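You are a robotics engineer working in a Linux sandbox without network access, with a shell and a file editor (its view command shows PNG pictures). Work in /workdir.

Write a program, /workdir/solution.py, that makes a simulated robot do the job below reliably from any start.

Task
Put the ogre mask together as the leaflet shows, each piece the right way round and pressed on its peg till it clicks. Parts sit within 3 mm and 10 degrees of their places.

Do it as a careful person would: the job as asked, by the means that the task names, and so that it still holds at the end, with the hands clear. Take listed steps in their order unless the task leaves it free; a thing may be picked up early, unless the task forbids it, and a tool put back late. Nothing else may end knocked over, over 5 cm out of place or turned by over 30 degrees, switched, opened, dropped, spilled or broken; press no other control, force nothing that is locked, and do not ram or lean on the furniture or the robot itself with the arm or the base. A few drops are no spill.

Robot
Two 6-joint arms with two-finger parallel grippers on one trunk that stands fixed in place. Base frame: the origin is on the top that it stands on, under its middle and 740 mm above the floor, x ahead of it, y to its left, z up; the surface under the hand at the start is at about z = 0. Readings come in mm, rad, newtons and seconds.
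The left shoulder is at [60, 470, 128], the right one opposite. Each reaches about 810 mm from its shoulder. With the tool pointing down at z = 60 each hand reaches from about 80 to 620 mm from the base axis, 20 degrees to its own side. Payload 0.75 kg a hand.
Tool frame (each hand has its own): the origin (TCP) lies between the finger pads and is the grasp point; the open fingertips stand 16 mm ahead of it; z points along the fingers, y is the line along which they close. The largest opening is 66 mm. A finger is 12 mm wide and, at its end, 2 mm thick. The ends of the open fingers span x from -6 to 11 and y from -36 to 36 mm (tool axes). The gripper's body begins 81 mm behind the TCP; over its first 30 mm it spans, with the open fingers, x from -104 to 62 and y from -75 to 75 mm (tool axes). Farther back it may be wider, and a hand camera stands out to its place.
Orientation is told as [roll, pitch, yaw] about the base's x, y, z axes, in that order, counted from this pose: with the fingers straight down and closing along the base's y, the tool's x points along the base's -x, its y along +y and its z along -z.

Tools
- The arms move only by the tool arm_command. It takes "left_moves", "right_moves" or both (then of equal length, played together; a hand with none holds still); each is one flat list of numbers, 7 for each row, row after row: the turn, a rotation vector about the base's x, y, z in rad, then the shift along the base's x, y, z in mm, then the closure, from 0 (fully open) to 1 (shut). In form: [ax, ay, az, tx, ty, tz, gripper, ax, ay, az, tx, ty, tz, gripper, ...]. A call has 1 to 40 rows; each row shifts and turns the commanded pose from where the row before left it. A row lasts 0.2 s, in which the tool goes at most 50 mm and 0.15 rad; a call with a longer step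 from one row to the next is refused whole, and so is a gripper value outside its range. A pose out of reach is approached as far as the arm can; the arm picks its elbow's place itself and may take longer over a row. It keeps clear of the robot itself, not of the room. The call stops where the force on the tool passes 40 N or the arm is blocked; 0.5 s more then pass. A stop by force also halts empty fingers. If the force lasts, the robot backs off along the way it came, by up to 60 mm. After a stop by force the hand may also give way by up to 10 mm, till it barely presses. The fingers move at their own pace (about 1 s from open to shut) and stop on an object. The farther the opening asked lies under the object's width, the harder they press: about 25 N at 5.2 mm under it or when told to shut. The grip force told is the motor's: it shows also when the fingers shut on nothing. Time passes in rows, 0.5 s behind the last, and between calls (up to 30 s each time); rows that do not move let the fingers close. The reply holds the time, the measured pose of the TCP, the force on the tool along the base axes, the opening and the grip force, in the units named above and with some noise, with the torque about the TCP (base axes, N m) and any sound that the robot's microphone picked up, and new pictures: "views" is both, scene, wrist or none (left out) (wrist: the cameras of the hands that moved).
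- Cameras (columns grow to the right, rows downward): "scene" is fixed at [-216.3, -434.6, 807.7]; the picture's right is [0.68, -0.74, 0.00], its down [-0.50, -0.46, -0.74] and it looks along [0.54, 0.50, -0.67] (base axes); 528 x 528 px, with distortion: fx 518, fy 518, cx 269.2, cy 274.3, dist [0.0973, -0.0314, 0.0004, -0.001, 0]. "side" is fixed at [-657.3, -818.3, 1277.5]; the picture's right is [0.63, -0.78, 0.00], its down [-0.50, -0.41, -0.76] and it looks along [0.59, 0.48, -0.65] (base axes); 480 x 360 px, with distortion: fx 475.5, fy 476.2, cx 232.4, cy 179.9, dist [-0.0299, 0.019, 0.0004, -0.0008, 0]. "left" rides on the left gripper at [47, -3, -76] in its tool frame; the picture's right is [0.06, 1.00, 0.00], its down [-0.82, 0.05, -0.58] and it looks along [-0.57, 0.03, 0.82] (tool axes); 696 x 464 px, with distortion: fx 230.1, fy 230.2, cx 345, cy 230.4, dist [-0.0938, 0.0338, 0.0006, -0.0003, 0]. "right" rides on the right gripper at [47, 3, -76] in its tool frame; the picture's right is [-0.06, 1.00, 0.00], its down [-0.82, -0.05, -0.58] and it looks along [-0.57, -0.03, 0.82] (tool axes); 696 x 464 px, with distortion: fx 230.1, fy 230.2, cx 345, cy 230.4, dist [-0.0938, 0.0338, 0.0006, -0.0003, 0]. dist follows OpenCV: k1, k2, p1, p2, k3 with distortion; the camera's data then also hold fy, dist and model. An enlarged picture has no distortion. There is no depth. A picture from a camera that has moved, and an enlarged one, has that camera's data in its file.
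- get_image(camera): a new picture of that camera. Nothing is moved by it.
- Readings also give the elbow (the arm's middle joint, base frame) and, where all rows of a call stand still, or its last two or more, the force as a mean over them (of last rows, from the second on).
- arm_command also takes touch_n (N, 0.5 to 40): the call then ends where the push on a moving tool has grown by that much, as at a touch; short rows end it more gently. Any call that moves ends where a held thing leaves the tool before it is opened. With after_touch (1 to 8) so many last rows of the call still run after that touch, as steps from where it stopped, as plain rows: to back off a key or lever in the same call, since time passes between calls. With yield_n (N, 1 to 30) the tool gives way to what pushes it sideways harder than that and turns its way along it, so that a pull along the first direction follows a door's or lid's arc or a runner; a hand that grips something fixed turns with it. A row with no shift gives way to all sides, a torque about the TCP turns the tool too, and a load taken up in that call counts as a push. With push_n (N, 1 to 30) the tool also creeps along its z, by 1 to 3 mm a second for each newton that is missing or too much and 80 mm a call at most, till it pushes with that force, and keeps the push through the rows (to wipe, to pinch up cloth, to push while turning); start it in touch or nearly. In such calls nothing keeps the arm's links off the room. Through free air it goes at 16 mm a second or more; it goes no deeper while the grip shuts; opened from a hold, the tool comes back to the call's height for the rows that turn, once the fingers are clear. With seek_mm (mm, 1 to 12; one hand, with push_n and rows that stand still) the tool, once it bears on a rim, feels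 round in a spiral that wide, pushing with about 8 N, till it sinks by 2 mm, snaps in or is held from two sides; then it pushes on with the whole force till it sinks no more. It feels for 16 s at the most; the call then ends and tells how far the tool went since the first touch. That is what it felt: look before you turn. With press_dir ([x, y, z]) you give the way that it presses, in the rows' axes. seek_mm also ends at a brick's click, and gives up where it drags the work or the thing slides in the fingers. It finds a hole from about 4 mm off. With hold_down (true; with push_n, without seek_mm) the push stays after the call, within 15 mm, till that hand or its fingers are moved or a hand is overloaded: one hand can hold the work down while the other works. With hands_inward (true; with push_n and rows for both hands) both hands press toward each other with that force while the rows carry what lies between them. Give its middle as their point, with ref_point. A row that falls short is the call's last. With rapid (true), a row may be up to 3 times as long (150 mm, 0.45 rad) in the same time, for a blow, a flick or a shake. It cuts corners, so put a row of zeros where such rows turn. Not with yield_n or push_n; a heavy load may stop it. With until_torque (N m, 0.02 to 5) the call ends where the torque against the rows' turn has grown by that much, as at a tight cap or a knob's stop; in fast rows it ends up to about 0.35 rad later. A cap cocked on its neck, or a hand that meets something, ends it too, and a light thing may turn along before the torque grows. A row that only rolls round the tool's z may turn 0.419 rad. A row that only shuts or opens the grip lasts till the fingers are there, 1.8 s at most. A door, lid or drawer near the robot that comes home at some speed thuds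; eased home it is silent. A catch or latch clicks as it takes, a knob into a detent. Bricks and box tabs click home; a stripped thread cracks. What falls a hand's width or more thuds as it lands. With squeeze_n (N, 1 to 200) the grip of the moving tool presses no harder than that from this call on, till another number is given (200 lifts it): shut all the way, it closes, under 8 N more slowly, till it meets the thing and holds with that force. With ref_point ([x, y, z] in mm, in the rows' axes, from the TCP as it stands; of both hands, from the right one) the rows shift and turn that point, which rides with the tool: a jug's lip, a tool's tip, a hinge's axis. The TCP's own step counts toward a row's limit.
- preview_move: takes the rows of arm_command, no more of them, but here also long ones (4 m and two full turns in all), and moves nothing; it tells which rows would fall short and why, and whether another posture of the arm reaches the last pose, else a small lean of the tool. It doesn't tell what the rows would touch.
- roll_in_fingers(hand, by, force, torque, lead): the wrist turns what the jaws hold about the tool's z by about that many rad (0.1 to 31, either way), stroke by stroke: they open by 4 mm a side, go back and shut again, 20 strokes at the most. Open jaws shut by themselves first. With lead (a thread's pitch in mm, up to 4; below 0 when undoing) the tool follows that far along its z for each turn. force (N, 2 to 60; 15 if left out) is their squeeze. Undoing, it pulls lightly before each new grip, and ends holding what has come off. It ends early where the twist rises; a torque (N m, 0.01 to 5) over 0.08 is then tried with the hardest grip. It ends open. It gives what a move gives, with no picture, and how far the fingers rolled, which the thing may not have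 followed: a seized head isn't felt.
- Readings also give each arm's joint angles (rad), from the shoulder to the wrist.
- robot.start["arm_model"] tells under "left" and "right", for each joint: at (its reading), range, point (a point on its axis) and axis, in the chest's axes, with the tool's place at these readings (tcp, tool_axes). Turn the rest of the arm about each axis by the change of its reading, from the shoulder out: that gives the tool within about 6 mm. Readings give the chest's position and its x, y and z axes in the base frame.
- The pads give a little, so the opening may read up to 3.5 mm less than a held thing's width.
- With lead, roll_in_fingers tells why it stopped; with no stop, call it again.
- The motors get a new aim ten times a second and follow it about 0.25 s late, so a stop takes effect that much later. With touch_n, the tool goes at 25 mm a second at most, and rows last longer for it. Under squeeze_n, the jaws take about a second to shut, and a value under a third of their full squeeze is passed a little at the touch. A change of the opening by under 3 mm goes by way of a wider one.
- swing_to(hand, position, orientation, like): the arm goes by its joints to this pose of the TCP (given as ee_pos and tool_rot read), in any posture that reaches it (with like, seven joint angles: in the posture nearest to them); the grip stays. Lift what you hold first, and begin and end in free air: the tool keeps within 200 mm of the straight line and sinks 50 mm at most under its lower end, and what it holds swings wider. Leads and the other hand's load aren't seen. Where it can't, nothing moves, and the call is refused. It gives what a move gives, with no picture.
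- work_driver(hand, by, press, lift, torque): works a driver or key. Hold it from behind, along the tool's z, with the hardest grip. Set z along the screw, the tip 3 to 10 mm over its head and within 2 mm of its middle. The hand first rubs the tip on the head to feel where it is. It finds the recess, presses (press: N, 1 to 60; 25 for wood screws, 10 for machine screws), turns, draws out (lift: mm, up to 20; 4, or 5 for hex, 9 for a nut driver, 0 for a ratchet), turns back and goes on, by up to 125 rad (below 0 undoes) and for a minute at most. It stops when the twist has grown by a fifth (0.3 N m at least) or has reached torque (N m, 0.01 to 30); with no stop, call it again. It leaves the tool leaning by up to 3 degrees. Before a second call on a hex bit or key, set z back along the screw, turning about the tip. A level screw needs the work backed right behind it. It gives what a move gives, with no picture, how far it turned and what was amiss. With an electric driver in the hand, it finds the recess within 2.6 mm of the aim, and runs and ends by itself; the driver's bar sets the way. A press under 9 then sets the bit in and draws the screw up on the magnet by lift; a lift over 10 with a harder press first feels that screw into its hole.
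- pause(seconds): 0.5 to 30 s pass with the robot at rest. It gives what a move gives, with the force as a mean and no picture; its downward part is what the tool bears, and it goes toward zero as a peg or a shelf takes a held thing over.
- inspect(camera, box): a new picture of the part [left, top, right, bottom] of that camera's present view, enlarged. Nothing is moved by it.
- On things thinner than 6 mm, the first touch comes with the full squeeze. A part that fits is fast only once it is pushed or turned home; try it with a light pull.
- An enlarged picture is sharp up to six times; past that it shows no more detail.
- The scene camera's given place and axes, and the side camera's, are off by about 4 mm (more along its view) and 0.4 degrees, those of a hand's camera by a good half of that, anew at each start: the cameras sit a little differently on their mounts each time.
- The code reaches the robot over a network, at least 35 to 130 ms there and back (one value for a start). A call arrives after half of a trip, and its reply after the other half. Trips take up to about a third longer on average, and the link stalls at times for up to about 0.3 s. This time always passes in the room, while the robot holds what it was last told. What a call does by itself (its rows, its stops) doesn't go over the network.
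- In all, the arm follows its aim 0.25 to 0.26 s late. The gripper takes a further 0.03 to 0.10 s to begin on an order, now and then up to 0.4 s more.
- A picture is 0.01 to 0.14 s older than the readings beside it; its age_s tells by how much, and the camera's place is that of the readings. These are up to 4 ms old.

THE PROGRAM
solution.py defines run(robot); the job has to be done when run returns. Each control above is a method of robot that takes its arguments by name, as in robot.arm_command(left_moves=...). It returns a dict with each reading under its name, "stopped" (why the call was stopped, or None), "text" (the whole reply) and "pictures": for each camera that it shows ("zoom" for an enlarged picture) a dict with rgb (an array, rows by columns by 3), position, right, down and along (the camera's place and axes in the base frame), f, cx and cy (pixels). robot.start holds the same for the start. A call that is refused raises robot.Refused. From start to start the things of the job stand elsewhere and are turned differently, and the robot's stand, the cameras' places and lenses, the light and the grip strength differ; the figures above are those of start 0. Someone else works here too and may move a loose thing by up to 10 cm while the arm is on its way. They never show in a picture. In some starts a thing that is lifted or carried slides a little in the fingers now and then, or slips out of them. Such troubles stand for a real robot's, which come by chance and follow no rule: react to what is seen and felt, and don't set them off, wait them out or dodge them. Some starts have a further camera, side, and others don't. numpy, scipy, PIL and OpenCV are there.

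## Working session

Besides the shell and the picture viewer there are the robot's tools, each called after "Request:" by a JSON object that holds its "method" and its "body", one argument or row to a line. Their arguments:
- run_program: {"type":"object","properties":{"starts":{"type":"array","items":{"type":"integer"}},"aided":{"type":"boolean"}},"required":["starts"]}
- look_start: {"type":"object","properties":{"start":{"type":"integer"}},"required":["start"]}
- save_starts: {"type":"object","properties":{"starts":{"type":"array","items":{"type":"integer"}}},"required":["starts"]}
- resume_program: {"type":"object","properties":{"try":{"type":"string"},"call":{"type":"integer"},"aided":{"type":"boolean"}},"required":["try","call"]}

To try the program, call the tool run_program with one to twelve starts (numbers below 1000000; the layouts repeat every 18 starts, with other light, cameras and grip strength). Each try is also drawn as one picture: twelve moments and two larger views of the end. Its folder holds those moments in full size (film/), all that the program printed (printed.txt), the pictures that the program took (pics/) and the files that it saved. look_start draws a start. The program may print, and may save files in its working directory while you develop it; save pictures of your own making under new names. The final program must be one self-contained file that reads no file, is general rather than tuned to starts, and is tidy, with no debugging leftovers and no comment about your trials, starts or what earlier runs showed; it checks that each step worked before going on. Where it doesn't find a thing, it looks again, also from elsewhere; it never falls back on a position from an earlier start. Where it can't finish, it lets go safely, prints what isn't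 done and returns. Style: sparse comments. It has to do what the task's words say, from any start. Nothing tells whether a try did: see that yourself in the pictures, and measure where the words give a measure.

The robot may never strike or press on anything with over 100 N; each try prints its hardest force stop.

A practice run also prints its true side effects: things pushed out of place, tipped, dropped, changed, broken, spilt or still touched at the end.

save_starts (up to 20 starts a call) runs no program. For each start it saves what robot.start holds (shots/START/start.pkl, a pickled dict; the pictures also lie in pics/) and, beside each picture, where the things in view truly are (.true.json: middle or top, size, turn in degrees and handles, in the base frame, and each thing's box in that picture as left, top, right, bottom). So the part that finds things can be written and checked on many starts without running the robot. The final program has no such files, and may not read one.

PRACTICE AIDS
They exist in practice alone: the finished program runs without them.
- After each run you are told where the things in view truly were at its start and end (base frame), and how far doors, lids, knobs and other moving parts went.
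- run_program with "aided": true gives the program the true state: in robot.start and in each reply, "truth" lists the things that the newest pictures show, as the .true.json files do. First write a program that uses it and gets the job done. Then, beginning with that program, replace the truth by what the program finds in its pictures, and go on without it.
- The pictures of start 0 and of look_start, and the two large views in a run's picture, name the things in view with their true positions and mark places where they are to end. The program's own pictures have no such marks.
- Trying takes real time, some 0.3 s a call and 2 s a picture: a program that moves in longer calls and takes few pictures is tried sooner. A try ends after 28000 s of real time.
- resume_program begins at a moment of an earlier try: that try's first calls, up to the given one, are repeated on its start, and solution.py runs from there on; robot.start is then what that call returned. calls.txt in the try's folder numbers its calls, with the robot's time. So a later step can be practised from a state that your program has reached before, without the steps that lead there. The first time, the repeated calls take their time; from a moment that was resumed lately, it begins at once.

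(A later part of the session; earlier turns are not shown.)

```bash
cd /workdir && cat src/f_belief.py src/g_hand.py dev.py trace.py
```

```text
class Belief:
    """A Kalman filter over the arms' errors and the places of the things."""

    def __init__(self):
        self.x, self.cov = np.zeros(0), np.zeros((0, 0))

    def add(self, values, spread):
        self.x = np.r_[self.x, values]
        self.cov = block_diag(self.cov, np.diag(np.square(spread)))
        return np.arange(len(self.x) - len(values), len(self.x))

    def loosen(self, slots, spread, keep=1.0):
        self.x[slots] *= keep
        self.cov[slots] *= keep
        self.cov[:, slots] *= keep
        self.cov[slots, slots] += np.square(spread)

    def linear(self, function, slots):
        """A function of the state: its value and its slope."""
        value = function(self.x)
        slope = np.zeros((len(value), len(self.x)))
        for slot in slots:
            x = self.x.copy()
            x[slot] += 1e-4
            slope[:, slot] = (function(x) - value) / 1e-4
        return value, slope

    def update(self, misfit, slots, firmness, doubt):
        """Draws `misfit` toward zero, unless it is too large to believe. `doubt` is the
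        covariance of what the measurement's own firmness leaves out."""
        eye, before = np.eye(len(doubt)), self.x
        for _ in range(2):
            value, slope = self.linear(misfit, slots)
            value = value + slope @ (before - self.x)
            weight = np.linalg.solve(eye + firmness @ (doubt + slope @ self.cov @ slope.T), firmness)
            gain = self.cov @ slope.T @ weight
            self.x = before - gain @ value
        if value @ weight @ value > 36:
            self.x = before
            return False
        self.cov = self.cov - gain @ slope @ self.cov
        self.cov = (self.cov + self.cov.T) / 2
        return True


class Thing:
    """Something that lies level, at a place that the belief holds."""

    def __init__(self, belief, name, place, spread):
        self.belief, self.name, self.z = belief, name, place[2, 3]
        self.model = PIECES.get(name, MASK)
        self.slots = belief.add([*place[:2, 3], yaw_of(place)], [spread, spread, spread / 60])

    def place(self, x=None):
        x, y, yaw = (self.belief.x if x is None else x)[self.slots]
        return flat(x, y, self.z, yaw)

    def unsettle(self, spread):
        self.belief.loosen(self.slots, [spread, spread, spread / 100])

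    def learn(self, arm, fit):
        """Takes in a fit. One that disagrees with the belief means that the thing has moved."""
        ray = np.r_[inv(fit.place)[:3, 3], 0, 0, 0]
        if self.model is MASK:
            doubt = np.diag(np.square([0.3, 0.3, 0.4, 0.003, 0.003, 0.0015])) + np.outer(ray, ray) * 0.002 ** 2
        else:
            doubt = np.diag(np.square([0.5, 0.5, 1, 0.05, 0.05, 0.02])) + np.outer(ray, ray) * 0.015 ** 2
        misfit = lambda x: twist(inv(arm.eye(x) @ fit.place) @ self.place(x))
        for _ in range(2):
            if self.belief.update(misfit, np.r_[arm.slots, self.slots], fit.firmness, doubt):
                return True
            self.unsettle(60)
        return False


JOINT_ERROR = np.radians([1, 0.7, 0.7, 3.5, 3.5, 3])
BASE_ERROR = np.array([8.0, 8.0, 2.0])
MOUNT_ERROR = np.array([1.5, 1.5, 1.5, 0.004, 0.004, 0.004])
LOCAL_ERROR = np.array([0.8, 0.8, 0.8, 0.003, 0.003, 0.003])
STIFFNESS = np.array([200, 500, 420, 40, 70, 20]) * 1000.0
FINGER_SHAPE = np.array([(0, y * side, z) for side in (1, -1) for y, z in ((25, 5), (55, 50))], float)
HAND_SHAPE = np.array([(x, y * side, z) for z in (95, 128) for side in (1, -1) for x, y in (
    (22, 75), (-22, 75), (0, 45), (-62, 22), (-35, 22), (60, 22), (106, 15))], float)
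HOVER = 60


def clearance(points):
    """How far points are from the robot's pole and bases, the leaflet and the room's sides."""
    x, y, z = np.moveaxis(points, -1, 0)
    pole = np.hypot(x + 0.35 * np.maximum(z - 70, 0), y) - np.interp(z, [35, 100], [47, 24])
    bases = np.maximum(np.hypot(x - 60, abs(y) - 470) - np.interp(z, [25, 60], [115, 70]), z - 190)
    leaflet = np.max([0.88 * (505 + 0.16 * y + 0.53 * z - x), y - 105, z - 275], 0)
    sides = np.minimum(770 - x, np.maximum(200 - x, 555 - y))
    return np.min([pole, bases, leaflet, sides], 0)


class Arm(Drive):
    """An arm whose true pose is estimated. Its errors are offsets of the joints and of its
    base, the seat of its camera, and a small rest that changes as it moves."""

    def __init__(self, robot, side, belief):
        self.belief = belief
        self.slots = belief.add(np.zeros(21), np.r_[JOINT_ERROR, BASE_ERROR, MOUNT_ERROR, LOCAL_ERROR])
        self.q = np.zeros(6)
        super().__init__(robot, side)
        self.lens = View(robot.start['pictures'][side])
        self.mount = inv(self.place(self.q)) @ self.lens.read
        self.knows_fingers = self.parked = False
        self.held, self.hold = None, np.eye(4)

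    def note(self, reply):
        before = self.q
        super().note(reply)
        keep = np.exp(-norm(self.q - before) / 0.6 - 0.01)
        self.belief.loosen(self.slots[15:], LOCAL_ERROR * np.sqrt(1 - keep ** 2), keep)

    def errors(self, x=None):
        return (self.belief.x if x is None else x)[self.slots]

    def grip(self, x=None):
        e = self.errors(x)
        m = self.place(self.q + e[:6])
        return pose(m[:3, 3] + e[6:9] + e[15:18], e[18:]) @ pose(-m[:3, 3]) @ m

    def camera(self, x=None):
        """The camera's pose in the grip's frame."""
        e = self.errors(x)
        return self.mount @ pose(e[9:12], e[12:15])

    def eye(self, x=None):
        return self.grip(x) @ self.camera(x)

    def angles(self, target):
        """The readings at which the grip would truly be at a pose, or None."""
        e = self.errors()
        q = self.solve(pose(target[:3, 3] - e[6:9] - e[15:18], -e[18:]) @ pose(-target[:3, 3]) @ target)
        return None if q is None else q - e[:6]

    def effort(self, target, rise=HOVER + 12):
        """How awkward a pose is; infinite if the arm can't take it and rise from it."""
        if self.angles(lifted(target, rise)) is None:
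            return np.inf
        q = self.angles(target)
        if q is None:
            return np.inf
        shape = np.vstack([FINGER_SHAPE, HAND_SHAPE])
        room = min(clearance(carry(target, shape)).min(), clearance(carry(self.place(q), shape)).min() + 5,
                   carry(target, HAND_SHAPE)[:, 2].min() - 25)
        if room < 0:
            return np.inf
        roll = abs(q[5])
        return 0.3 * roll + 4 * max(0, roll - 2.6) + 3 * norm(lean_of(target)) + (max(0, 30 - room) / 12) ** 2

    def go(self, target, pace=40):
        q = self.angles(target)
        check(q is not None, 'a place is out of reach')
        self.drive(q, pace)

    def rise(self, target, height):
        """The angles for a pose that is raised to a height, or as far toward it as the arm reaches."""
        for lift in np.linspace(max(0, height - target[2, 3]), 0, 8):
            q = self.angles(lifted(target, lift))
            if q is not None:
                return q
        return None

    def in_the_open(self, q):
        """The angles that bring the hand far enough from the pole and the leaflet to turn."""
        m = start = self.place(q)
        for _ in range(8):
            if clearance(carry(m, (0, 0, 100))) > 125:
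                break
            m = pose(np.r_[20 * unit((300, 100) - m[:2, 3]), 0]) @ m
        if m is start:
            return q
        moved, found = self.refine(q, m)
        return np.r_[moved[:5], q[5]] if found else q

    def travel(self, target, height):
        """Goes up, across with the fingertips at least at that height, and down to a pose."""
        self.parked = False
        goal, up = self.angles(target), self.rise(self.grip(), height)
        check(goal is not None, 'a place is out of reach')
        up = self.q if up is None or abs(up[5] - self.q[5]) > 1 else up
        over = self.rise(target, height)
        route = [up, over]
        if abs(over[5] - up[5]) > 0.6:
            route = [up, self.in_the_open(up), self.in_the_open(over), over]
        for q in route + [goal]:
            if abs(q - self.q).max() > 0.015:
                self.drive(q, 30 if self.held else 45)

    def slope(self, point):
        """How a point of the room that rides with the grip shifts and turns with each joint."""
        _, points, axes = self.links(self.q + self.errors()[:6])
        return np.hstack([np.cross(axes, point - points), axes])

    def correct(self, error, point, fine):
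        """Takes out a small error at a point. The stickier joints stay still where they can,
        at the price of a slight lean."""
        weights = np.array([1, 1, 1, 15, 15, 60])
        slope, free = self.slope(point) * weights, np.ones(6, bool)
        least = {1: 0.04 if fine else 0.01, 0: 0.015 if fine else 0.005, 2: 0.002, 3: 0.0012, 4: 0.0012, 5: 0.005}
        change = np.linalg.solve(slope.T, error * weights)
        for joint, limit in least.items():
            if abs(change[joint]) < limit:
                free[joint], change[joint] = False, 0
                change[free] = np.linalg.lstsq(slope[free].T, error * weights, rcond=None)[0]
        self.step(change, 1 + int(max(norm(error[:3]) / 5, norm(error[3:]) / 0.08)))

    def descend(self, target, within, level=1.0):
        """Comes down in short steps till the grip, or what it holds, is at a pose or touches
        something. Gives the height that is left."""
        free = self.load
        for _ in range(30):
            now = self.grip() @ self.hold
            error = gap(now, target)
            height, off = -error[2], norm(error[:2])
            if abs(height) < level and off < within and abs(error[5]) < 0.015 * max(1, within):
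                break
            if abs(height) < level or (height > 0 and off > 2 * within + 0.4 * height):
                error[2] = 0
            elif height > 3:
                error[2] = -max(0.6 * height, 3)
            self.correct(error, now[:3, 3], abs(height) < 8)
            sunk = now[2, 3] - (self.grip() @ self.hold)[2, 3]
            if error[2] < 0 and sunk > -0.7 * error[2]:
                free = self.load
            elif error[2] < 0 and self.load > free + 8:
                self.relax()
                return height - sunk
            within *= 1.02
        return height

    def bear_down(self, force):
        """Adds about so many newtons straight down at the grip, or at what it holds."""
        aim = self.aim - force * self.slope((self.grip() @ self.hold)[:3, 3])[:, 2] / STIFFNESS
        self.send([aim, aim])

    def relax(self):
        self.step(np.zeros(6))

    def set_width(self, width):
        closure = float(np.clip(1 - width / 66, 0, 1))
        if abs(closure - self.closure) > 0.01:
            self.closure = closure
            self.send([self.aim])

    def let_go(self, width):
        self.held, self.hold = None, np.eye(4)
        self.set_width(width)

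    def picture(self, points=None, margin=0):
        """A picture, enlarged to these points of the room if some are given."""
        if points is None:
            view = View(self.robot.get_image(camera=self.side)['pictures'][self.side])
        else:
            seen = carry(inv(self.eye()), points)
            uv = np.clip(self.lens.pixel(seen), 0, self.lens.size)
            low, high = uv.min(0), uv.max(0)
            half = (high - low) / 2 + margin * self.lens.f / max(seen[:, 2].mean(), 30)
            half = self.lens.size / 2 * np.clip((2 * half / self.lens.size).max(), 1 / 6, 1)
            centre = np.clip((low + high) / 2, half, self.lens.size - half)
            box = [int(v) for v in np.r_[centre - half, centre + half]]
            view = View(self.robot.inspect(camera=self.side, box=box)['pictures']['zoom'])
        self.q = self.refine(self.q, view.read @ inv(self.mount), 3)[0]
        return view

    def cover(self, view):
        """The pixels that the fingers and what they hold may hide."""
        hidden = finger_cover(view, inv(self.camera()), self.width)
        if self.held:
            view.cover_piece(hidden, PIECES[self.held], inv(self.camera()) @ self.hold)
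        return widen(hidden, 2)

    def find_fingers(self):
        """Learns the camera's seat from the open fingertips."""
        view = self.picture(carry(self.grip(), [(0, -48, 10), (0, 48, 10)]))
        fit = fit_model(self.width, view, inv(self.camera()), view.blank(), [4, 4, 4, 1e-3, 1e-3, 1e-3],
                        [(1.2, 5), (0.6, 4), (0.3, 3)])
        self.knows_fingers = fit.share > 0.7 and self.belief.update(
            lambda x: (self.camera(x) @ fit.place)[:3, 3], self.slots, fit.firmness[:3, :3], 0.04 * np.eye(3))

    def see_held(self, view=None):
        """Finds how the piece sits in the fingers; it may have slid or swung."""
        check(self.width > 6, 'the piece is not in the fingers')
        model = PIECES[self.held]
        view = view or self.picture(carry(self.grip() @ self.hold, model.corners()), 8)
        hidden = finger_cover(view, inv(self.camera()), self.width)

        def trial(slide):
            fit = fit_bodies([(model, slide @ self.hold, hidden)], view, inv(self.camera()),
                             [3, 1, 1.5, 0.01, 0.05, 0.05], [(0.8, 5), (0.5, 4), (0.3, 3)])
            return fit.share, self.camera() @ fit.place @ slide @ self.hold

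        share, hold = trial(np.eye(4))
        if share < 0.62:
            slides = [pose((x, 0, z), (0, swing, 0)) for x in (-8, -4, 0, 4, 8) for z in (-3, 0)
                      for swing in (-0.25, 0, 0.25)]
            share, hold = max(map(trial, slides), key=lambda result: result[0])
        check(share > 0.45, 'the piece sits oddly in the fingers')
        self.hold = hold


import pickle, time
class Logged:
    def __init__(s, robot):
        s.r = robot; s.start = robot.start; s.Refused = robot.Refused; s.log = []; s.tag = ''; s.keep('start', {}, robot.start)
    def keep(s, name, kw, r):
        d = {k: v for k, v in r.items() if k != 'pictures'}
        d['pictures'] = {c: {**{a: b for a, b in p.items() if a != 'rgb'}, 'jpg': cv2.imencode('.jpg', p['rgb'], [1, 95, cv2.IMWRITE_JPEG_SAMPLING_FACTOR, cv2.IMWRITE_JPEG_SAMPLING_FACTOR_444])[1]} for c, p in r.get('pictures', {}).items()}
        d['tag'] = s.tag; d['call'] = name; d['kw'] = kw; s.log.append(d); return r
    def __getattr__(s, name):
        return lambda **kw: s.keep(name, kw, getattr(s.r, name)(**kw))
    def save(s): pickle.dump(s.log, open('log.pkl', 'wb'))
np.set_printoptions(precision=2, suppress=True, linewidth=200)
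NM = {'carved nose': 'nose', 'round eye': 'eye', 'gilt diadem': 'diadem', 'fanged mouth': 'mouth', 'brow jewel': 'jewel', 'ogre mask': 'mask'}
import traceback
OUT=[]; DEPTH=[0]; ROB=[None]; N=[0]; LASTFIT=[None]
def fmt(x):
    if isinstance(x,np.ndarray) and x.shape==(4,4): return f'<{x[0,3]:.1f} {x[1,3]:.1f} {x[2,3]:.1f} | '+' '.join(f'{v:.1f}' for v in np.degrees(np.r_[lean_of(x)[:2],yaw_of(x)]))+'>'
    if isinstance(x,Arm): return x.side[0].upper()
    if isinstance(x,Thing): return x.name+fmt(x.place())
    if isinstance(x,Fit): return f'fit({x.share:.2f},{x.count:.0f})'
    if isinstance(x,(View,Job,cKDTree)) or callable(x): return ''
    if isinstance(x,(float,np.floating)): return f'{x:.2f}'
    if isinstance(x,(tuple,list)): return '('+' '.join(fmt(v) for v in x[:4])+')'
    return str(x)
def note(s): OUT.append(f'{len(ROB[0].log):4d} '+' '*DEPTH[0]+s)
def traced(cls,name,after=None,enter=False):
    f=getattr(cls,name)
    def g(*a,**k):
        head=name+' '+' '.join(s for s in map(fmt,a) if s); n=len(ROB[0].log)
        if enter: note('> '+head); DEPTH[0]+=1
        try: r=f(*a,**k)
        except Setback as e:
            if enter: DEPTH[0]-=1
            note(f'!! {name}: {e}'); raise
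        if enter: DEPTH[0]-=1
        if not enter or after: note(('< '+name if enter else head)+f' -> {fmt(r)} [{len(ROB[0].log)-n}] '+(after(*a) if after else ''))
        return r
    setattr(cls,name,g)
def overlay(view,model,place,im,col):
    if not isinstance(model,Model): return
    P=[model.surface(model.edges[None,:,:2])[0]] if len(model.edges) else []
    if model is not MASK: P.append(silhouette(model,view,place)[0])
    for u in view.pixel(carry(place,np.vstack(P))):
        if view.shows(u): cv2.circle(im,tuple(np.round(u*16).astype(int)),12,col,-1,cv2.LINE_AA,4)
_fit=fit_bodies
def fit_bodies(bodies,view,guess,slack,steps):
    f=_fit(bodies,view,guess,slack,steps); LASTFIT[0]=f
    ROB[0].log[view.index].setdefault('fits',[]).append(([(next((n for n,m in PIECES.items() if m is b[0]),'mask' if b[0] is MASK else None),b[1]) for b in bodies],guess,f.place,f.share,f.count))
    return f
_init=View.__init__
def init(s,p): _init(s,p); s.index=len(ROB[0].log)-1
View.__init__=init
lf=lambda *a: fmt(LASTFIT[0])
for n in ('fetch','mount','bring_near','pick','put_down','recover','press','calibrate','find_mask','look_round'): traced(Job,n,enter=True)
traced(Job,'search_mask',lambda s,*a: lf()+fmt(s.mask)); traced(Job,'see_mask',lambda s,*a: lf()+fmt(s.mask))
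traced(Job,'see_piece',lambda s,a,p,r: lf()+fmt(p)); traced(Job,'spot_pieces',lambda s,*a:' '.join(f'{p.name[:4]}({p.place()[0,3]:.0f},{p.place()[1,3]:.0f})' for p in s.loose))
traced(Job,'offset',lambda s,a,v,n,seat: lf()+fmt(inv(s.mask.place()@seat)@a.eye()@LASTFIT[0].place))
traced(Job,'push_home',lambda s,a,t: f'clicks {a.clicks} '+fmt(inv(t)@a.grip()@a.hold))
traced(Arm,'see_held',lambda a,*v: lf()+f' w {a.width} grasp '+fmt(inv(a.hold))); traced(Arm,'find_fingers',lambda a: lf()+str(a.knows_fingers))
traced(Arm,'descend',lambda a,t,*r: fmt(inv(t)@a.grip()@a.hold))
_note=Drive.note
def dn(s,r):
    _note(s,r)
    if r.get('stopped') or r.get('heard') or 'out of reach' in r.get('text',''): note(f'** {s.side} {r.get("stopped")} heard={r.get("heard")} '+' '.join(l for l in r['text'].split('\n') if 'out of reach' in l)[:200])
Drive.note=dn
_persist=Job.persist
def persist(s,*a): JOB[0]=s; return _persist(s,*a)
Job.persist=persist; JOB=[None]
_run=run
def run(robot):
    ROB[0]=robot=Logged(robot); t0=time.process_time()
    try: _run(robot)
    except Exception: note(traceback.format_exc()); print(traceback.format_exc()[-600:])
    finally:
        robot.save(); open('trace.txt','w').write('\n'.join(OUT)+'\n')
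        bad=[l.split('!!')[1].strip() for i,l in enumerate(OUT) if '!!' in l and '!!' not in OUT[i-1]]
        print(f'cpu {time.process_time()-t0:.0f}', 'mounted', len(JOB[0].mounted), 'setbacks', len(bad), [b[:70] for b in bad[:4]])
```

```bash
cd /workdir && cat src/h_job.py
```

```text
# ---------------------------------------------------------------- the job

# The leaflet's order, with each socket's place on the mask.
STEPS = [('nose', (0, 0, 0)), ('eye', (34.1, 26, 0)), ('eye', (-34.1, 26, 0)), ('diadem', (0, 87.9, 0)),
         ('eyebrow', (36, 57, 0)), ('eyebrow', (-36, 57, 0)), ('mouth', (0, -72.1, 0)), ('moustache', (0, -38, 0)),
         ('ear ornament', (89.8, 8, EAR_LEVEL)), ('ear ornament', (-89.8, 8, EAR_LEVEL)), ('jewel', (0, 90.9, 15))]

# Each piece's width, and the (x, y, z, yaw) at which the fingertips hold it so that they
# clear the pieces that are on the mask by then.
GRASPS = {'nose': (52, [(0, 2.3, 6, 0)]), 'eye': (30, [(0, 0, 3.5, 0)]), 'diadem': (45, [(0, 9.4, 5.5, 0)]),
          'eyebrow': (15.6, [(0, 1.7, 6.5, 0)]), 'mouth': (26.5, [(0, -1.5, 6, 0)]),
          'moustache': (20.5, [(26, -2.1, 7, -0.05), (-26, -2.1, 7, 0.05)]),
          'ear ornament': (25.8, [(0, 0, 12, np.pi / 2)]), 'jewel': (20, [(0, 0, 3, 0)])}

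PARKING = {'left': flat(270, 350, 230, -0.5), 'right': flat(300, -350, 200, 0.4)}
TABLE = (0, 760, -340, 480)

# Where the cameras look over the table: (arm, x, y, distance, yaw).
STATIONS = [('left', 340, 170, 360, -1.57), ('left', 340, 20, 360, -1.57), ('left', 360, 320, 360, -1.57),
            ('left', 160, 190, 300, -0.3), ('left', 560, 240, 300, 0), ('right', 170, -70, 300, 0.3),
            ('right', 420, -60, 300, 0.3), ('left', 360, 230, 300, 0), ('right', 280, -250, 300, 1.57),
            ('right', 250, 60, 300, 1.57), ('left', 200, 330, 280, -2.2), ('left', 560, 380, 280, -0.8)]

FINE = [(1.1, 5), (0.7, 4), (0.45, 3)]


class Scene:
    """What is known of the mask and the pieces, and the ways of looking at them."""

    def __init__(self, robot):
        self.belief = Belief()
        self.arms = {side: Arm(robot, side, self.belief) for side in PARKING}
        self.mask, self.loose, self.mounted = None, [], []

    def travel(self, arm, target):
        """Moves a hand over everything on the table, once the other one is out of the way."""
        for other in self.arms.values():
            if other is not arm:
                self.park(other)
        way = np.linspace(arm.grip()[:2, 3], target[:2, 3], 20)
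        over_mask = self.mask is None or norm(way - self.mask.place()[:2, 3]).min() < 150
        arm.travel(target, (75 if over_mask else 45) - arm.hold[2, 3])

    def park(self, arm):
        if not arm.parked:
            arm.travel(PARKING[arm.side], 110)
            arm.parked = True

    def look_at(self, arm, point, distance, yaw):
        """Brings a point into the part of the camera's view that the fingers leave free."""
        def aimed(turn, pitch):
            m = flat(*point, yaw + turn) @ pose(turn=(0, pitch, 0)) @ pose((44.6 - 0.2 * distance, 0, distance - 92))
            return arm.effort(m, 0) + 3 * abs(turn), m

        effort, target = min((aimed(turn, pitch) for turn in (0, -0.4, 0.4, -0.9, 0.9)
                              for pitch in (0, -0.25, -0.5, -0.7)), key=lambda option: option[0])
        if effort < np.inf:
            self.travel(arm, target)
        return effort < np.inf

    def cover_mounted(self, view, mask, but=None):
        hidden = view.blank()
        for entry in self.mounted:
            if entry is not but:
                view.cover_piece(hidden, PIECES[entry[0]], mask @ entry[1])
        return widen(hidden, 2)

    def fit_mask(self, view, guess, hidden, slack, steps):
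        """Fits the mask together with the pieces that are on it."""
        bodies = [(MASK, np.eye(4), hidden | peg_cover(view, guess) | self.cover_mounted(view, guess))]
        bodies += [(PIECES[entry[0]], entry[1], hidden | self.cover_mounted(view, guess, entry))
                   for entry in self.mounted]
        return fit_bodies(bodies, view, guess, slack, steps)

    def search_mask(self, arm, view):
        """Finds the mask anywhere in a picture."""
        hidden = arm.cover(view)
        plan = Plan(view, arm.eye(), hidden, (-50, 620, -420, 280), FACE_Z, 4.0)
        best = Fit(None)
        for half in (0, np.pi):
            _, x, y, yaw = plan.match(MASK, np.array([285, -70]), 230, half + np.arange(15) * np.pi / 15)
            fit = Fit(inv(arm.eye()) @ flat(x, y, FACE_Z, yaw))
            for steps in ([(3, 6), (2, 5), (1.3, 5)], [(1.3, 5), (0.9, 4), (0.7, 3)]):
                fit = self.fit_mask(view, fit.place, hidden, [20, 20, 20, 0.1, 0.1, 0.1], steps)
            best = max(best, fit, key=lambda f: f.share)
        if best.share < 0.55 or best.count < 80:
            return False
        if self.mask is None or norm(twist(inv(arm.eye() @ best.place) @ self.mask.place())[5:]) > 0.3:
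            seen = arm.eye() @ best.place
            self.mask = Thing(self.belief, 'mask', flat(*seen[:2, 3], FACE_Z, yaw_of(seen)), 60)
        return self.mask.learn(arm, best)

    def see_mask(self, arm, view):
        """Finds the mask in a picture, near where it is believed to be."""
        fit = self.fit_mask(view, inv(arm.eye()) @ self.mask.place(), arm.cover(view),
                            [5, 5, 4, 0.02, 0.02, 0.04], FINE + [(0.4, 3)])
        return fit.share > 0.6 and fit.count > 60 and self.mask.learn(arm, fit)

    def find_mask(self):
        arm = self.arms['right']
        for x, y, yaw in ((280, -100, 1.0), (280, -100, 0), (300, 30, 1.5), (280, -230, 1.5), (180, -100, 2.2)):
            if self.look_at(arm, (x, y, FACE_Z), 330, yaw) and self.search_mask(arm, arm.picture()):
                return
        raise Setback('the mask is not to be seen')

    def calibrate(self):
        """Learns each arm's errors by looking at the mask from several sides."""
        for arm in self.arms.values():
            self.park(arm)
            arm.find_fingers()
        self.find_mask()
        for side, yaws in (('right', (2.2, 0, 1.2)), ('left', (-1.2, -2, -0.4))):
            arm, seen = self.arms[side], 0
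            for yaw in yaws:
                if self.look_at(arm, self.mask.place()[:3, 3], 230, yaw):
                    if seen or self.search_mask(arm, arm.picture()):
                        view = arm.picture(carry(self.mask.place(), MASK.corners()), 10)
                        seen += self.see_mask(arm, view) or self.search_mask(arm, view)
                    if not arm.knows_fingers:
                        arm.find_fingers()
            check(seen, 'the %s camera cannot make out the mask' % side)

    def fit_piece(self, arm, view, name, place):
        return fit_model(PIECES[name], view, inv(arm.eye()) @ place, arm.cover(view), [6, 6, 3, 0.02, 0.02, 0.15], FINE)

    def spot_pieces(self, arm, view):
        """Adds the pieces on the table that a picture shows and that aren't known yet."""
        known, camera = view.blank(), inv(arm.eye())
        for thing in self.loose:
            view.cover_piece(known, thing.model, camera @ thing.place())
        for outline, top in ((MASK.outline, 0), (oblong(0, 10, 109, 40), EAR_LEVEL)):
            solid = np.vstack([np.c_[outline, np.full(len(outline), z)] for z in (top, -FACE_Z)])
            view.cover(known, carry(camera @ self.mask.place(), solid))
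        known |= self.cover_mounted(view, camera @ self.mask.place())
        plan = Plan(view, arm.eye(), arm.cover(view) | widen(known, 3), TABLE, 10, 2.0)
        for middle, reach, colours in plan.blobs():
            if middle[0] < 25 or clearance(np.r_[middle, 0]) < 0:
                continue
            guesses = [(name, flat(x, y, 0, yaw)) for score, x, y, yaw, name
                       in plan.identify(middle, reach, colours)[:3] if score > 0.15]
            if guesses:
                close = arm.picture(np.vstack([carry(place, PIECES[name].corners()) for name, place in guesses]), 8)
                fit, name, place = max(((self.fit_piece(arm, close, *guess), *guess) for guess in guesses),
                                       key=lambda result: result[0].share)
                piece = Thing(self.belief, name, place, 20)
                if fit.share > 0.6 and fit.count > 25 and piece.learn(arm, fit):
                    self.loose = [other for other in self.loose
                                  if norm(other.place()[:2, 3] - piece.place()[:2, 3]) > 16] + [piece]

    def survey(self, enough):
        """Looks over the table from one place after another, till enough is found."""
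        for side, x, y, distance, yaw in STATIONS:
            if enough():
                break
            arm = self.arms[side]
            if self.look_at(arm, (x, y, 0), distance, yaw):
                self.spot_pieces(arm, arm.picture())

    def count(self, name):
        return sum(piece.name == name for piece in self.loose)

    def see_piece(self, arm, piece, roughly):
        """Makes sure of a piece's place. If it has gone, looks round for it."""
        place, model = piece.place(), piece.model
        view = arm.picture() if roughly else arm.picture(carry(place, model.corners()), 12)
        if roughly:
            x, y = place[:2, 3]
            plan = Plan(view, arm.eye(), arm.cover(view), (x - 120, x + 120, y - 120, y + 120), 10, 1.5)
            turns = np.linspace(-0.24, 0.24, 5) if model.period else np.zeros(1)
            _, x, y, yaw = plan.match(model, place[:2, 3], 25, yaw_of(place) + turns)
            place = flat(x, y, 0, yaw)
        fit = self.fit_piece(arm, view, piece.name, place)
        if not (fit.share > 0.55 and fit.count > 20 and piece.learn(arm, fit)):
            self.loose.remove(piece)
            self.look_round(arm, piece.place()[:2, 3])
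            raise Setback('the %s is not where it was' % piece.name)

    def look_round(self, arm, point):
        if self.look_at(arm, (*point, 0), 300, yaw_of(arm.grip())):
            self.spot_pieces(arm, arm.picture())

    def obstacles(self, but=None):
        """A tree of points of all that lies on the table."""
        face = np.vstack([size * np.vstack([MASK.rim[::4], oval(0, 10, 109, 50, 60)]) for size in (0.3, 0.55, 0.8, 1)])
        points = [carry(self.mask.place(), np.c_[face, 0 * face[:, 0]])]
        points += [carry(piece.place(), piece.model.rings()[0, ::4]) for piece in self.loose if piece is not but]
        return cKDTree(np.vstack(points)[:, :2])


def opening(name):
    return min(GRASPS[name][0] + 17, 66)


def footprint(name, grasp):
    """Points of a piece's frame that the open fingers take up, up to the height of a piece."""
    reach = opening(name) / 2
    return carry(grasp, [(x, side * (reach + y), z) for side in (1, -1) for x in (-7, 7) for y, z in ((0, 0), (10, 15))])


def crowding(room):
    return (np.maximum(0, 14 - room) / 5) ** 2


def symmetries(model):
    return np.arange(0, 6.2, model.period or np.pi / 6)


class Job(Scene):
    """The left hand brings far pieces within the right hand's reach; that one mounts them."""

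    def __init__(self, robot):
        super().__init__(robot)
        self.misses = []

    def pick_effort(self, arm, name, place, grasp, obstacles):
        target = place @ grasp
        room = obstacles.query(carry(place, footprint(name, grasp))[:, :2])[0].min()
        missed = sum(side == arm.side and norm(gap(m, target) * (1, 1, 1, 60, 60, 60)) < 12 for side, m in self.misses)
        return arm.effort(target) + crowding(room) + 2 * missed

    def mounting_grasps(self, name, seat):
        """The (effort, grasp) with which the right hand could bring a piece to its seat."""
        turns = (0, np.pi) if PIECES[name].period else (0, np.pi, 0.45, np.pi - 0.45, -0.45, np.pi + 0.45)
        grasps = [flat(x, y, z, yaw + turn) for x, y, z, yaw in GRASPS[name][1] for turn in turns]
        options = [(self.arms['right'].effort(self.mask.place() @ seat @ grasp), grasp) for grasp in grasps]
        return [option for option in options if option[0] < np.inf]

    def plan_mounting(self, name, place, grasps, obstacles):
        """The least effort with which the right hand picks a piece up for mounting, the turn
        by which the piece's frame is to be taken, and the grasp."""
        options = [(effort + self.pick_effort(self.arms['right'], name, place @ flat(0, 0, 0, turn), grasp, obstacles),
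                    turn, grasp) for effort, grasp in sorted(grasps, key=lambda option: option[0])[:4 if PIECES[name].period else 1]
                   for turn in symmetries(PIECES[name])]
        return min(options, key=lambda option: option[0], default=(np.inf, 0, None))

    def carrying_grasps(self, arm, piece, obstacles):
        """The (effort, grasp) with which a hand could move a piece, leaning if it has to."""
        width, [(_, y, z, yaw), *_] = GRASPS[piece.name]
        round_one, options = not piece.model.period, []
        for turn in np.arange(0, 6.2, np.pi / 6 if round_one else np.pi):
            for pitch in (0, 0.2, -0.2, 0.4, -0.4, 0.55, -0.55):
                for roll in (0,) if round_one else (0, 0.17, -0.17, 0.33, -0.33):
                    height = max(min(z, 5), 2 + abs(np.sin(roll)) * (width / 2 + 4))
                    grasp = flat(0, y, height, yaw + turn) @ pose(turn=(roll, pitch, 0))
                    effort = self.pick_effort(arm, piece.name, piece.place(), grasp, obstacles)
                    options.append((effort + abs(roll) * width / 3, grasp))
        return sorted([option for option in options if option[0] < np.inf], key=lambda option: option[0])

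    def free_place(self, arm, name, start, grasp, grasps, obstacles):
        """The (effort, place) at which a hand can best leave a piece for the right one."""
        model, right = PIECES[name], self.arms['right']
        xy = np.dstack(np.meshgrid(np.arange(90, 460, 12), np.arange(-330, 130, 12))).reshape(-1, 2)
        xy = xy[norm(xy - right.points[0, :2]) < 565]
        outline = np.vstack([model.rings()[0, ::6], footprint(name, grasp), footprint(name, grasps[0][1])])
        options = []
        for turn in (0, -0.5, 0.5, -1.1, 1.1):
            turned = flat(0, 0, 0, yaw_of(start) + turn)
            points = carry(turned, outline) * (1, 1, 0) + np.c_[xy, 0 * xy[:, 0]][:, None]
            room = np.minimum(obstacles.query(points[..., :2])[0], clearance(points) - 25).min(1)
            wrist = np.c_[xy, np.full(len(xy), HOVER + 12)] + carry(turned @ grasp, (0, 0, 216))
            stretch = norm(wrist - arm.points[1])
            cost = (crowding(room - 12) + 0.5 * abs(turn) + norm(xy - start[:2, 3]) / 400
                    + np.maximum(0, np.maximum(stretch - 20, norm(xy - right.points[0, :2])) - 540) / 25
                    + np.maximum(0, 150 - norm(xy)) / 40 + 100 * (stretch > 592) + 100 * (room < 4))
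            for i in np.argsort(cost)[:8:4]:
                place = flat(*xy[i], 0) @ turned
                if cost[i] < 100:
                    effort = arm.effort(place @ grasp) + self.plan_mounting(name, place, grasps, obstacles)[0]
                    options.append((cost[i] + effort, place))
        return min(options, key=lambda option: option[0], default=(np.inf, None))

    def pick(self, arm, piece, grasp):
        width = GRASPS[piece.name][0]
        self.misses.append((arm.side, piece.place() @ grasp))
        self.travel(arm, lifted(piece.place() @ grasp, HOVER))
        arm.set_width(opening(piece.name))
        self.see_piece(arm, piece, True)
        arm.go(lifted(piece.place() @ grasp, 27), 15)
        self.see_piece(arm, piece, False)
        check(arm.descend(piece.place() @ grasp, 1.2) < 3, 'the fingers came down on something')
        hold = inv(arm.grip()) @ piece.place()
        arm.set_width(0)
        piece.unsettle(5)
        check(abs(arm.width - width) < 2 + 0.15 * width, 'the fingers missed the %s' % piece.name)
        self.loose.remove(piece)
        self.misses.pop()
        arm.held, arm.hold = piece.name, pose((0, -(hold @ grasp)[1, 3], 0)) @ hold
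        arm.go(lifted(arm.grip(), 25), 15)
        arm.see_held()

    def put_down(self, arm, place):
        name = arm.held
        self.travel(arm, lifted(place, 25) @ inv(arm.hold))
        arm.see_held()
        check(arm.descend(lifted(place, -1), 3, 1.5) < 7, 'the %s came down on something' % name)
        place = arm.grip() @ arm.hold
        self.loose.append(Thing(self.belief, name, flat(*place[:2, 3], 0, yaw_of(place)), 5))
        arm.let_go(opening(name) - 5)
        arm.go(lifted(arm.grip(), 45), 15)

    def bring_near(self, piece, grasps):
        """Moves a piece to where the right hand can take it well; False if there is no such way."""
        obstacles = self.obstacles(piece)
        for arm in self.arms.values():
            best = np.inf, None, None
            for effort, grasp in self.carrying_grasps(arm, piece, obstacles)[:8]:
                if effort + 2.5 < best[0]:
                    further, place = self.free_place(arm, piece.name, piece.place(), grasp, grasps, obstacles)
                    best = min(best, (effort + further, grasp, place), key=lambda option: option[0])
            if best[0] < np.inf:
                self.pick(arm, piece, best[1])
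                self.put_down(arm, best[2])
                return True
        return False

    def fetch(self, name, seat):
        """Ends with a piece of this kind in the right hand."""
        self.survey(lambda: self.count(name))
        check(self.count(name), 'no %s is to be seen' % name)
        grasps = self.mounting_grasps(name, seat)
        check(grasps, 'the peg for the %s is out of reach' % name)
        plan = lambda piece: self.plan_mounting(name, piece.place(), grasps, self.obstacles(piece))
        pieces = sorted([piece for piece in self.loose if piece.name == name], key=lambda piece: piece.place()[1, 3])
        piece, (effort, turn, grasp) = min(zip(pieces, map(plan, pieces)), key=lambda option: option[1][0])
        if effort > 5 and self.bring_near(piece, grasps):
            piece = self.loose[-1]
            effort, turn, grasp = plan(piece)
        check(effort < np.inf, 'the %s is out of reach' % name)
        self.belief.x[piece.slots[2]] += turn
        self.pick(self.arms['right'], piece, grasp)

    def see_both(self, arm):
        """Measures the held piece and the mask in one picture; False if the mask has gone."""
        view = arm.picture(carry(arm.grip(), [(-75, -60, -20), (75, 60, -20), (-75, 60, -20)]))
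        arm.see_held(view)
        return self.see_mask(arm, view)

    def line_up(self, arm, seat):
        """Brings the held piece just above its peg."""
        goal = lambda height: lifted(self.mask.place() @ seat, height)
        for _ in range(4):
            if abs(gap(arm.grip() @ arm.hold, goal(25))[:3] / (6, 6, 18)).max() > 1:
                self.travel(arm, goal(45) @ inv(arm.hold))
                if not self.see_both(arm):
                    self.find_mask()
                    continue
                arm.go(goal(24) @ inv(arm.hold), 15)
            arm.descend(goal(PEG_HEIGHT + 5), 1.2, 1.5)
            if not self.see_both(arm):
                self.find_mask()
            elif norm(gap(arm.grip() @ arm.hold, goal(PEG_HEIGHT + 5))[:3]) < 5:
                return
        raise Setback('the piece cannot be brought over its peg')

    def push_home(self, arm, target):
        """Lowers the held piece on its peg and presses till it clicks. Gives the height left."""
        arm.descend(lifted(target, PEG_HEIGHT + 2.5), 0.55)
        clicks, free = arm.clicks, arm.load
        for _ in range(20):
            now = arm.grip() @ arm.hold
            error = gap(now, target)
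            height = -error[2]
            if arm.clicks > clicks or height < -3 or arm.load - free > (8 if height > 5.5 else 20):
                break
            if height < 3.5:
                arm.bear_down(3)
            else:
                arm.correct(error * (1, 1, 0, 1, 1, 1) * (height > 6) - (0, 0, 1.8, 0, 0, 0), now[:3, 3], True)
        arm.relax()
        self.mask.unsettle(2)
        return height

    def press(self, arm, name, seat):
        """Presses a piece that sits on its peg with the shut fingertips."""
        top = PIECES[name].height(np.zeros((1, 1, 2)))[0, 0] + PEG_HEIGHT * (name == 'diadem')
        spot = lambda: self.mask.place() @ seat @ flat(0, -2 * (name == 'moustache'), top, turn)
        turn = yaw_of(inv(self.mask.place() @ seat) @ arm.grip())
        arm.set_width(0)
        arm.go(lifted(spot(), 28), 15)
        check(self.see_mask(arm, arm.picture()), 'the mask is not where it was')
        clicks = arm.clicks
        arm.descend(lifted(spot(), 1), 1.0)
        free = arm.load
        for _ in range(12):
            if arm.clicks > clicks or arm.load - free > 20:
                break
            arm.bear_down(3)
        arm.relax()
        self.mask.unsettle(2)
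        arm.go(lifted(arm.grip(), 45), 15)

    def offset(self, arm, view, name, seat):
        """How far a piece in a picture is from its seat: (mm, rad); None if it isn't there."""
        mask = inv(arm.eye()) @ self.mask.place()
        others = [entry for entry in self.mounted if entry[1] is seat]
        hidden = arm.cover(view) | self.cover_mounted(view, mask, *others)
        fit = fit_model(PIECES[name], view, mask @ seat, hidden, [3, 3, 2, 0.05, 0.05, 0.15], FINE)
        error = twist(inv(mask @ seat) @ fit.place)
        return (norm(error[:3]), norm(error[3:])) if fit.share > 0.5 and fit.count > 15 else None

    def mount(self, name, seat):
        arm = self.arms['right']
        clicks = arm.clicks
        for shift in [(0, 0), (0, 0), (1.2, 0), (-1.2, 0), (0, 1.2), (0, -1.2)]:
            self.line_up(arm, seat)
            height = self.push_home(arm, self.mask.place() @ seat @ pose((*shift, 0)))
            if arm.clicks > clicks or -2 < height < 5:
                break
            arm.go(lifted(arm.grip(), 14), 10)
        else:
            raise Setback('the %s does not go on its peg' % name)
        arm.let_go(GRASPS[name][0] + 3.5)
        arm.go(lifted(arm.grip(), 50), 12)
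        for _ in range(3):
            view = arm.picture(carry(self.mask.place() @ seat, oval(0, 0, 70, n=8) @ np.eye(2, 3)))
            if not self.see_mask(arm, view):
                self.find_mask()
                view = arm.picture(carry(self.mask.place(), MASK.corners()))
            check(self.offset(arm, view, name, seat) or arm.clicks > clicks, 'the %s has come off' % name)
            if arm.clicks > clicks:
                self.mounted.append((name, seat))
                return
            self.press(arm, name, seat)
        raise Setback('the %s does not click' % name)

    def recover(self):
        """Ends with both hands empty and raised."""
        for arm in self.arms.values():
            if arm.held and arm.width > 6:
                grasp = inv(arm.hold)
                grasps = [(0, grasp)]
                _, place = self.free_place(arm, arm.held, arm.grip() @ arm.hold, grasp, grasps, self.obstacles())
                check(place is not None, 'there is no room to put the %s down' % arm.held)
                self.put_down(arm, place)
            elif arm.held:
                point = arm.grip()[:2, 3]
                arm.let_go(66)
                self.look_round(arm, point)
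            elif arm.grip()[2, 3] < 70:
                arm.set_width(max(arm.width + 6, 66 * (1 - arm.closure)))
                arm.drive(arm.rise(arm.grip(), 80), 15)

    def persist(self, work, tries):
        """Does a piece of work, beginning again after a setback. Gives the last trouble, if any."""
        trouble = None
        for _ in range(tries):
            try:
                if trouble:
                    self.recover()
                return work()
            except Setback as setback:
                trouble = setback
        return trouble

    def prepare(self):
        self.calibrate()
        names = [name for name, _ in STEPS]
        self.survey(lambda: all(self.count(name) >= names.count(name) for name in PIECES))

    def do_step(self, name, seat):
        self.fetch(name, seat)
        self.mount(name, seat)

    def finish(self):
        for arm in self.arms.values():
            self.park(arm)


def run(robot):
    job = Job(robot)
    trouble = job.persist(job.prepare, 3)
    for name, socket in STEPS:
        trouble = trouble or job.persist(lambda: job.do_step(name, pose(socket)), 8)
    job.persist(job.recover, 2)
    job.persist(job.finish, 3)
    if trouble:
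        print('Not done: %s (%s).' % (', '.join(name for name, _ in STEPS[len(job.mounted):]), trouble))
    else:
        print('The mask is put together.')
```

```bash
cd /workdir && ls runs/018_start1 runs/018_start1/film; ls runs/018_start1/pics | wc -l; du -sh runs; df -h /workdir | tail -1; cat runs/018_start1/printed.txt | head; cat dbg.py
```

```text
runs/018_start1:
calls.txt
film
film.png
log.pkl
pics
printed.txt
solution.py
trace.txt

runs/018_start1/film:
00_0s.png
01_43s.png
02_79s.png
03_117s.png
04_162s.png
05_229s.png
06_321s.png
07_446s.png
08_622s.png
09_729s.png
10_853s.png
11_970s.png
282
513M	runs
/dev/vda        252G  2.2G   79G   3% /
The mask is put together.
cpu 75 mounted 11 setbacks 1 ['see_piece: the moustache is not where it was']
from vis import *
import pickle
def load(run):
    L=pickle.load(open(f'runs/{run}/log.pkl','rb'))
    for i,d in enumerate(L):
        for k,x in L[max(i-1,0)].items():
            if k.startswith(('left_','right_')): d.setdefault(k,x)
        for p in d['pictures'].values(): p['rgb']=cv2.imdecode(p['jpg'],1)
    return L
def overlay(view,model,place,im=None,col=(0,255,255)):
    im=np.clip(view.rgb,0,255).astype(np.uint8).copy() if im is None else im
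    P=[model.surface(model.edges[None,:,:2])[0]] if len(model.edges) else []
    if model is not MASK: P.append(silhouette(model,view,place)[0])
    for u in view.pixel(carry(place,np.vstack(P))):
        if view.shows(u): cv2.circle(im,tuple(np.round(u*16).astype(int)),18,col,-1,cv2.LINE_AA,4)
    return im
def sheet(I,n,name='a',w=None):
    if w: I=[cv2.resize(i,(w,w*460//696),interpolation=cv2.INTER_AREA) for i in I]
    else: I=[i[:460] for i in I]
    I=I+[I[0]*0]*(-len(I)%n)
    cv2.imwrite(f'/workdir/v/{name}.png',np.vstack([np.hstack(I[r:r+n]) for r in range(0,len(I),n)])[...,::-1])
np.set_printoptions(precision=2,suppress=True,linewidth=170)
import json,glob
NM = {'carved nose': 'nose', 'round eye': 'eye', 'gilt diadem': 'diadem', 'fanged mouth': 'mouth', 'brow jewel': 'jewel', 'ogre mask': 'mask'}
def truth(i):
    tr={(NM.get(t['name'],t['name']),*t['centre'][:2],t.get('yaw')) for f in glob.glob(f'/workdir/shots/{i%18}/pics/*.true.json') for t in json.load(open(f))['things'] if 'centre' in t}
    out=[]
    for n,x,y,a in sorted(tr,key=lambda t:t[:3]):
        if n=='mask': out.append((n,flat(x,y,30,np.radians(a))))
        elif n in PIECES:
            m=PIECES[n]; c=(m.outline.max(0)+m.outline.min(0))/2; out.append((n,flat(x,y,0,np.radians(a))@flat(-c[0],-c[1],0)))
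    return out
PEGS=[np.array(p)*(s,1,1) for p in FLAT_PEGS+[EYE_PEG] for s in (1,-1)]
def hid(v,place,h=None):
    h=v.blank() if h is None else h.copy()
    for p in PEGS:
        o=oval(0,0,5.2,n=12) if abs(p[0])==EYE_PEG[0] else oblong(0,0,7.1,3.5)
        v.cover(h,carry(place,np.vstack([np.c_[o,0*o[:,0]],np.c_[o*.8,0*o[:,0]+8]])+p))
    return h
```

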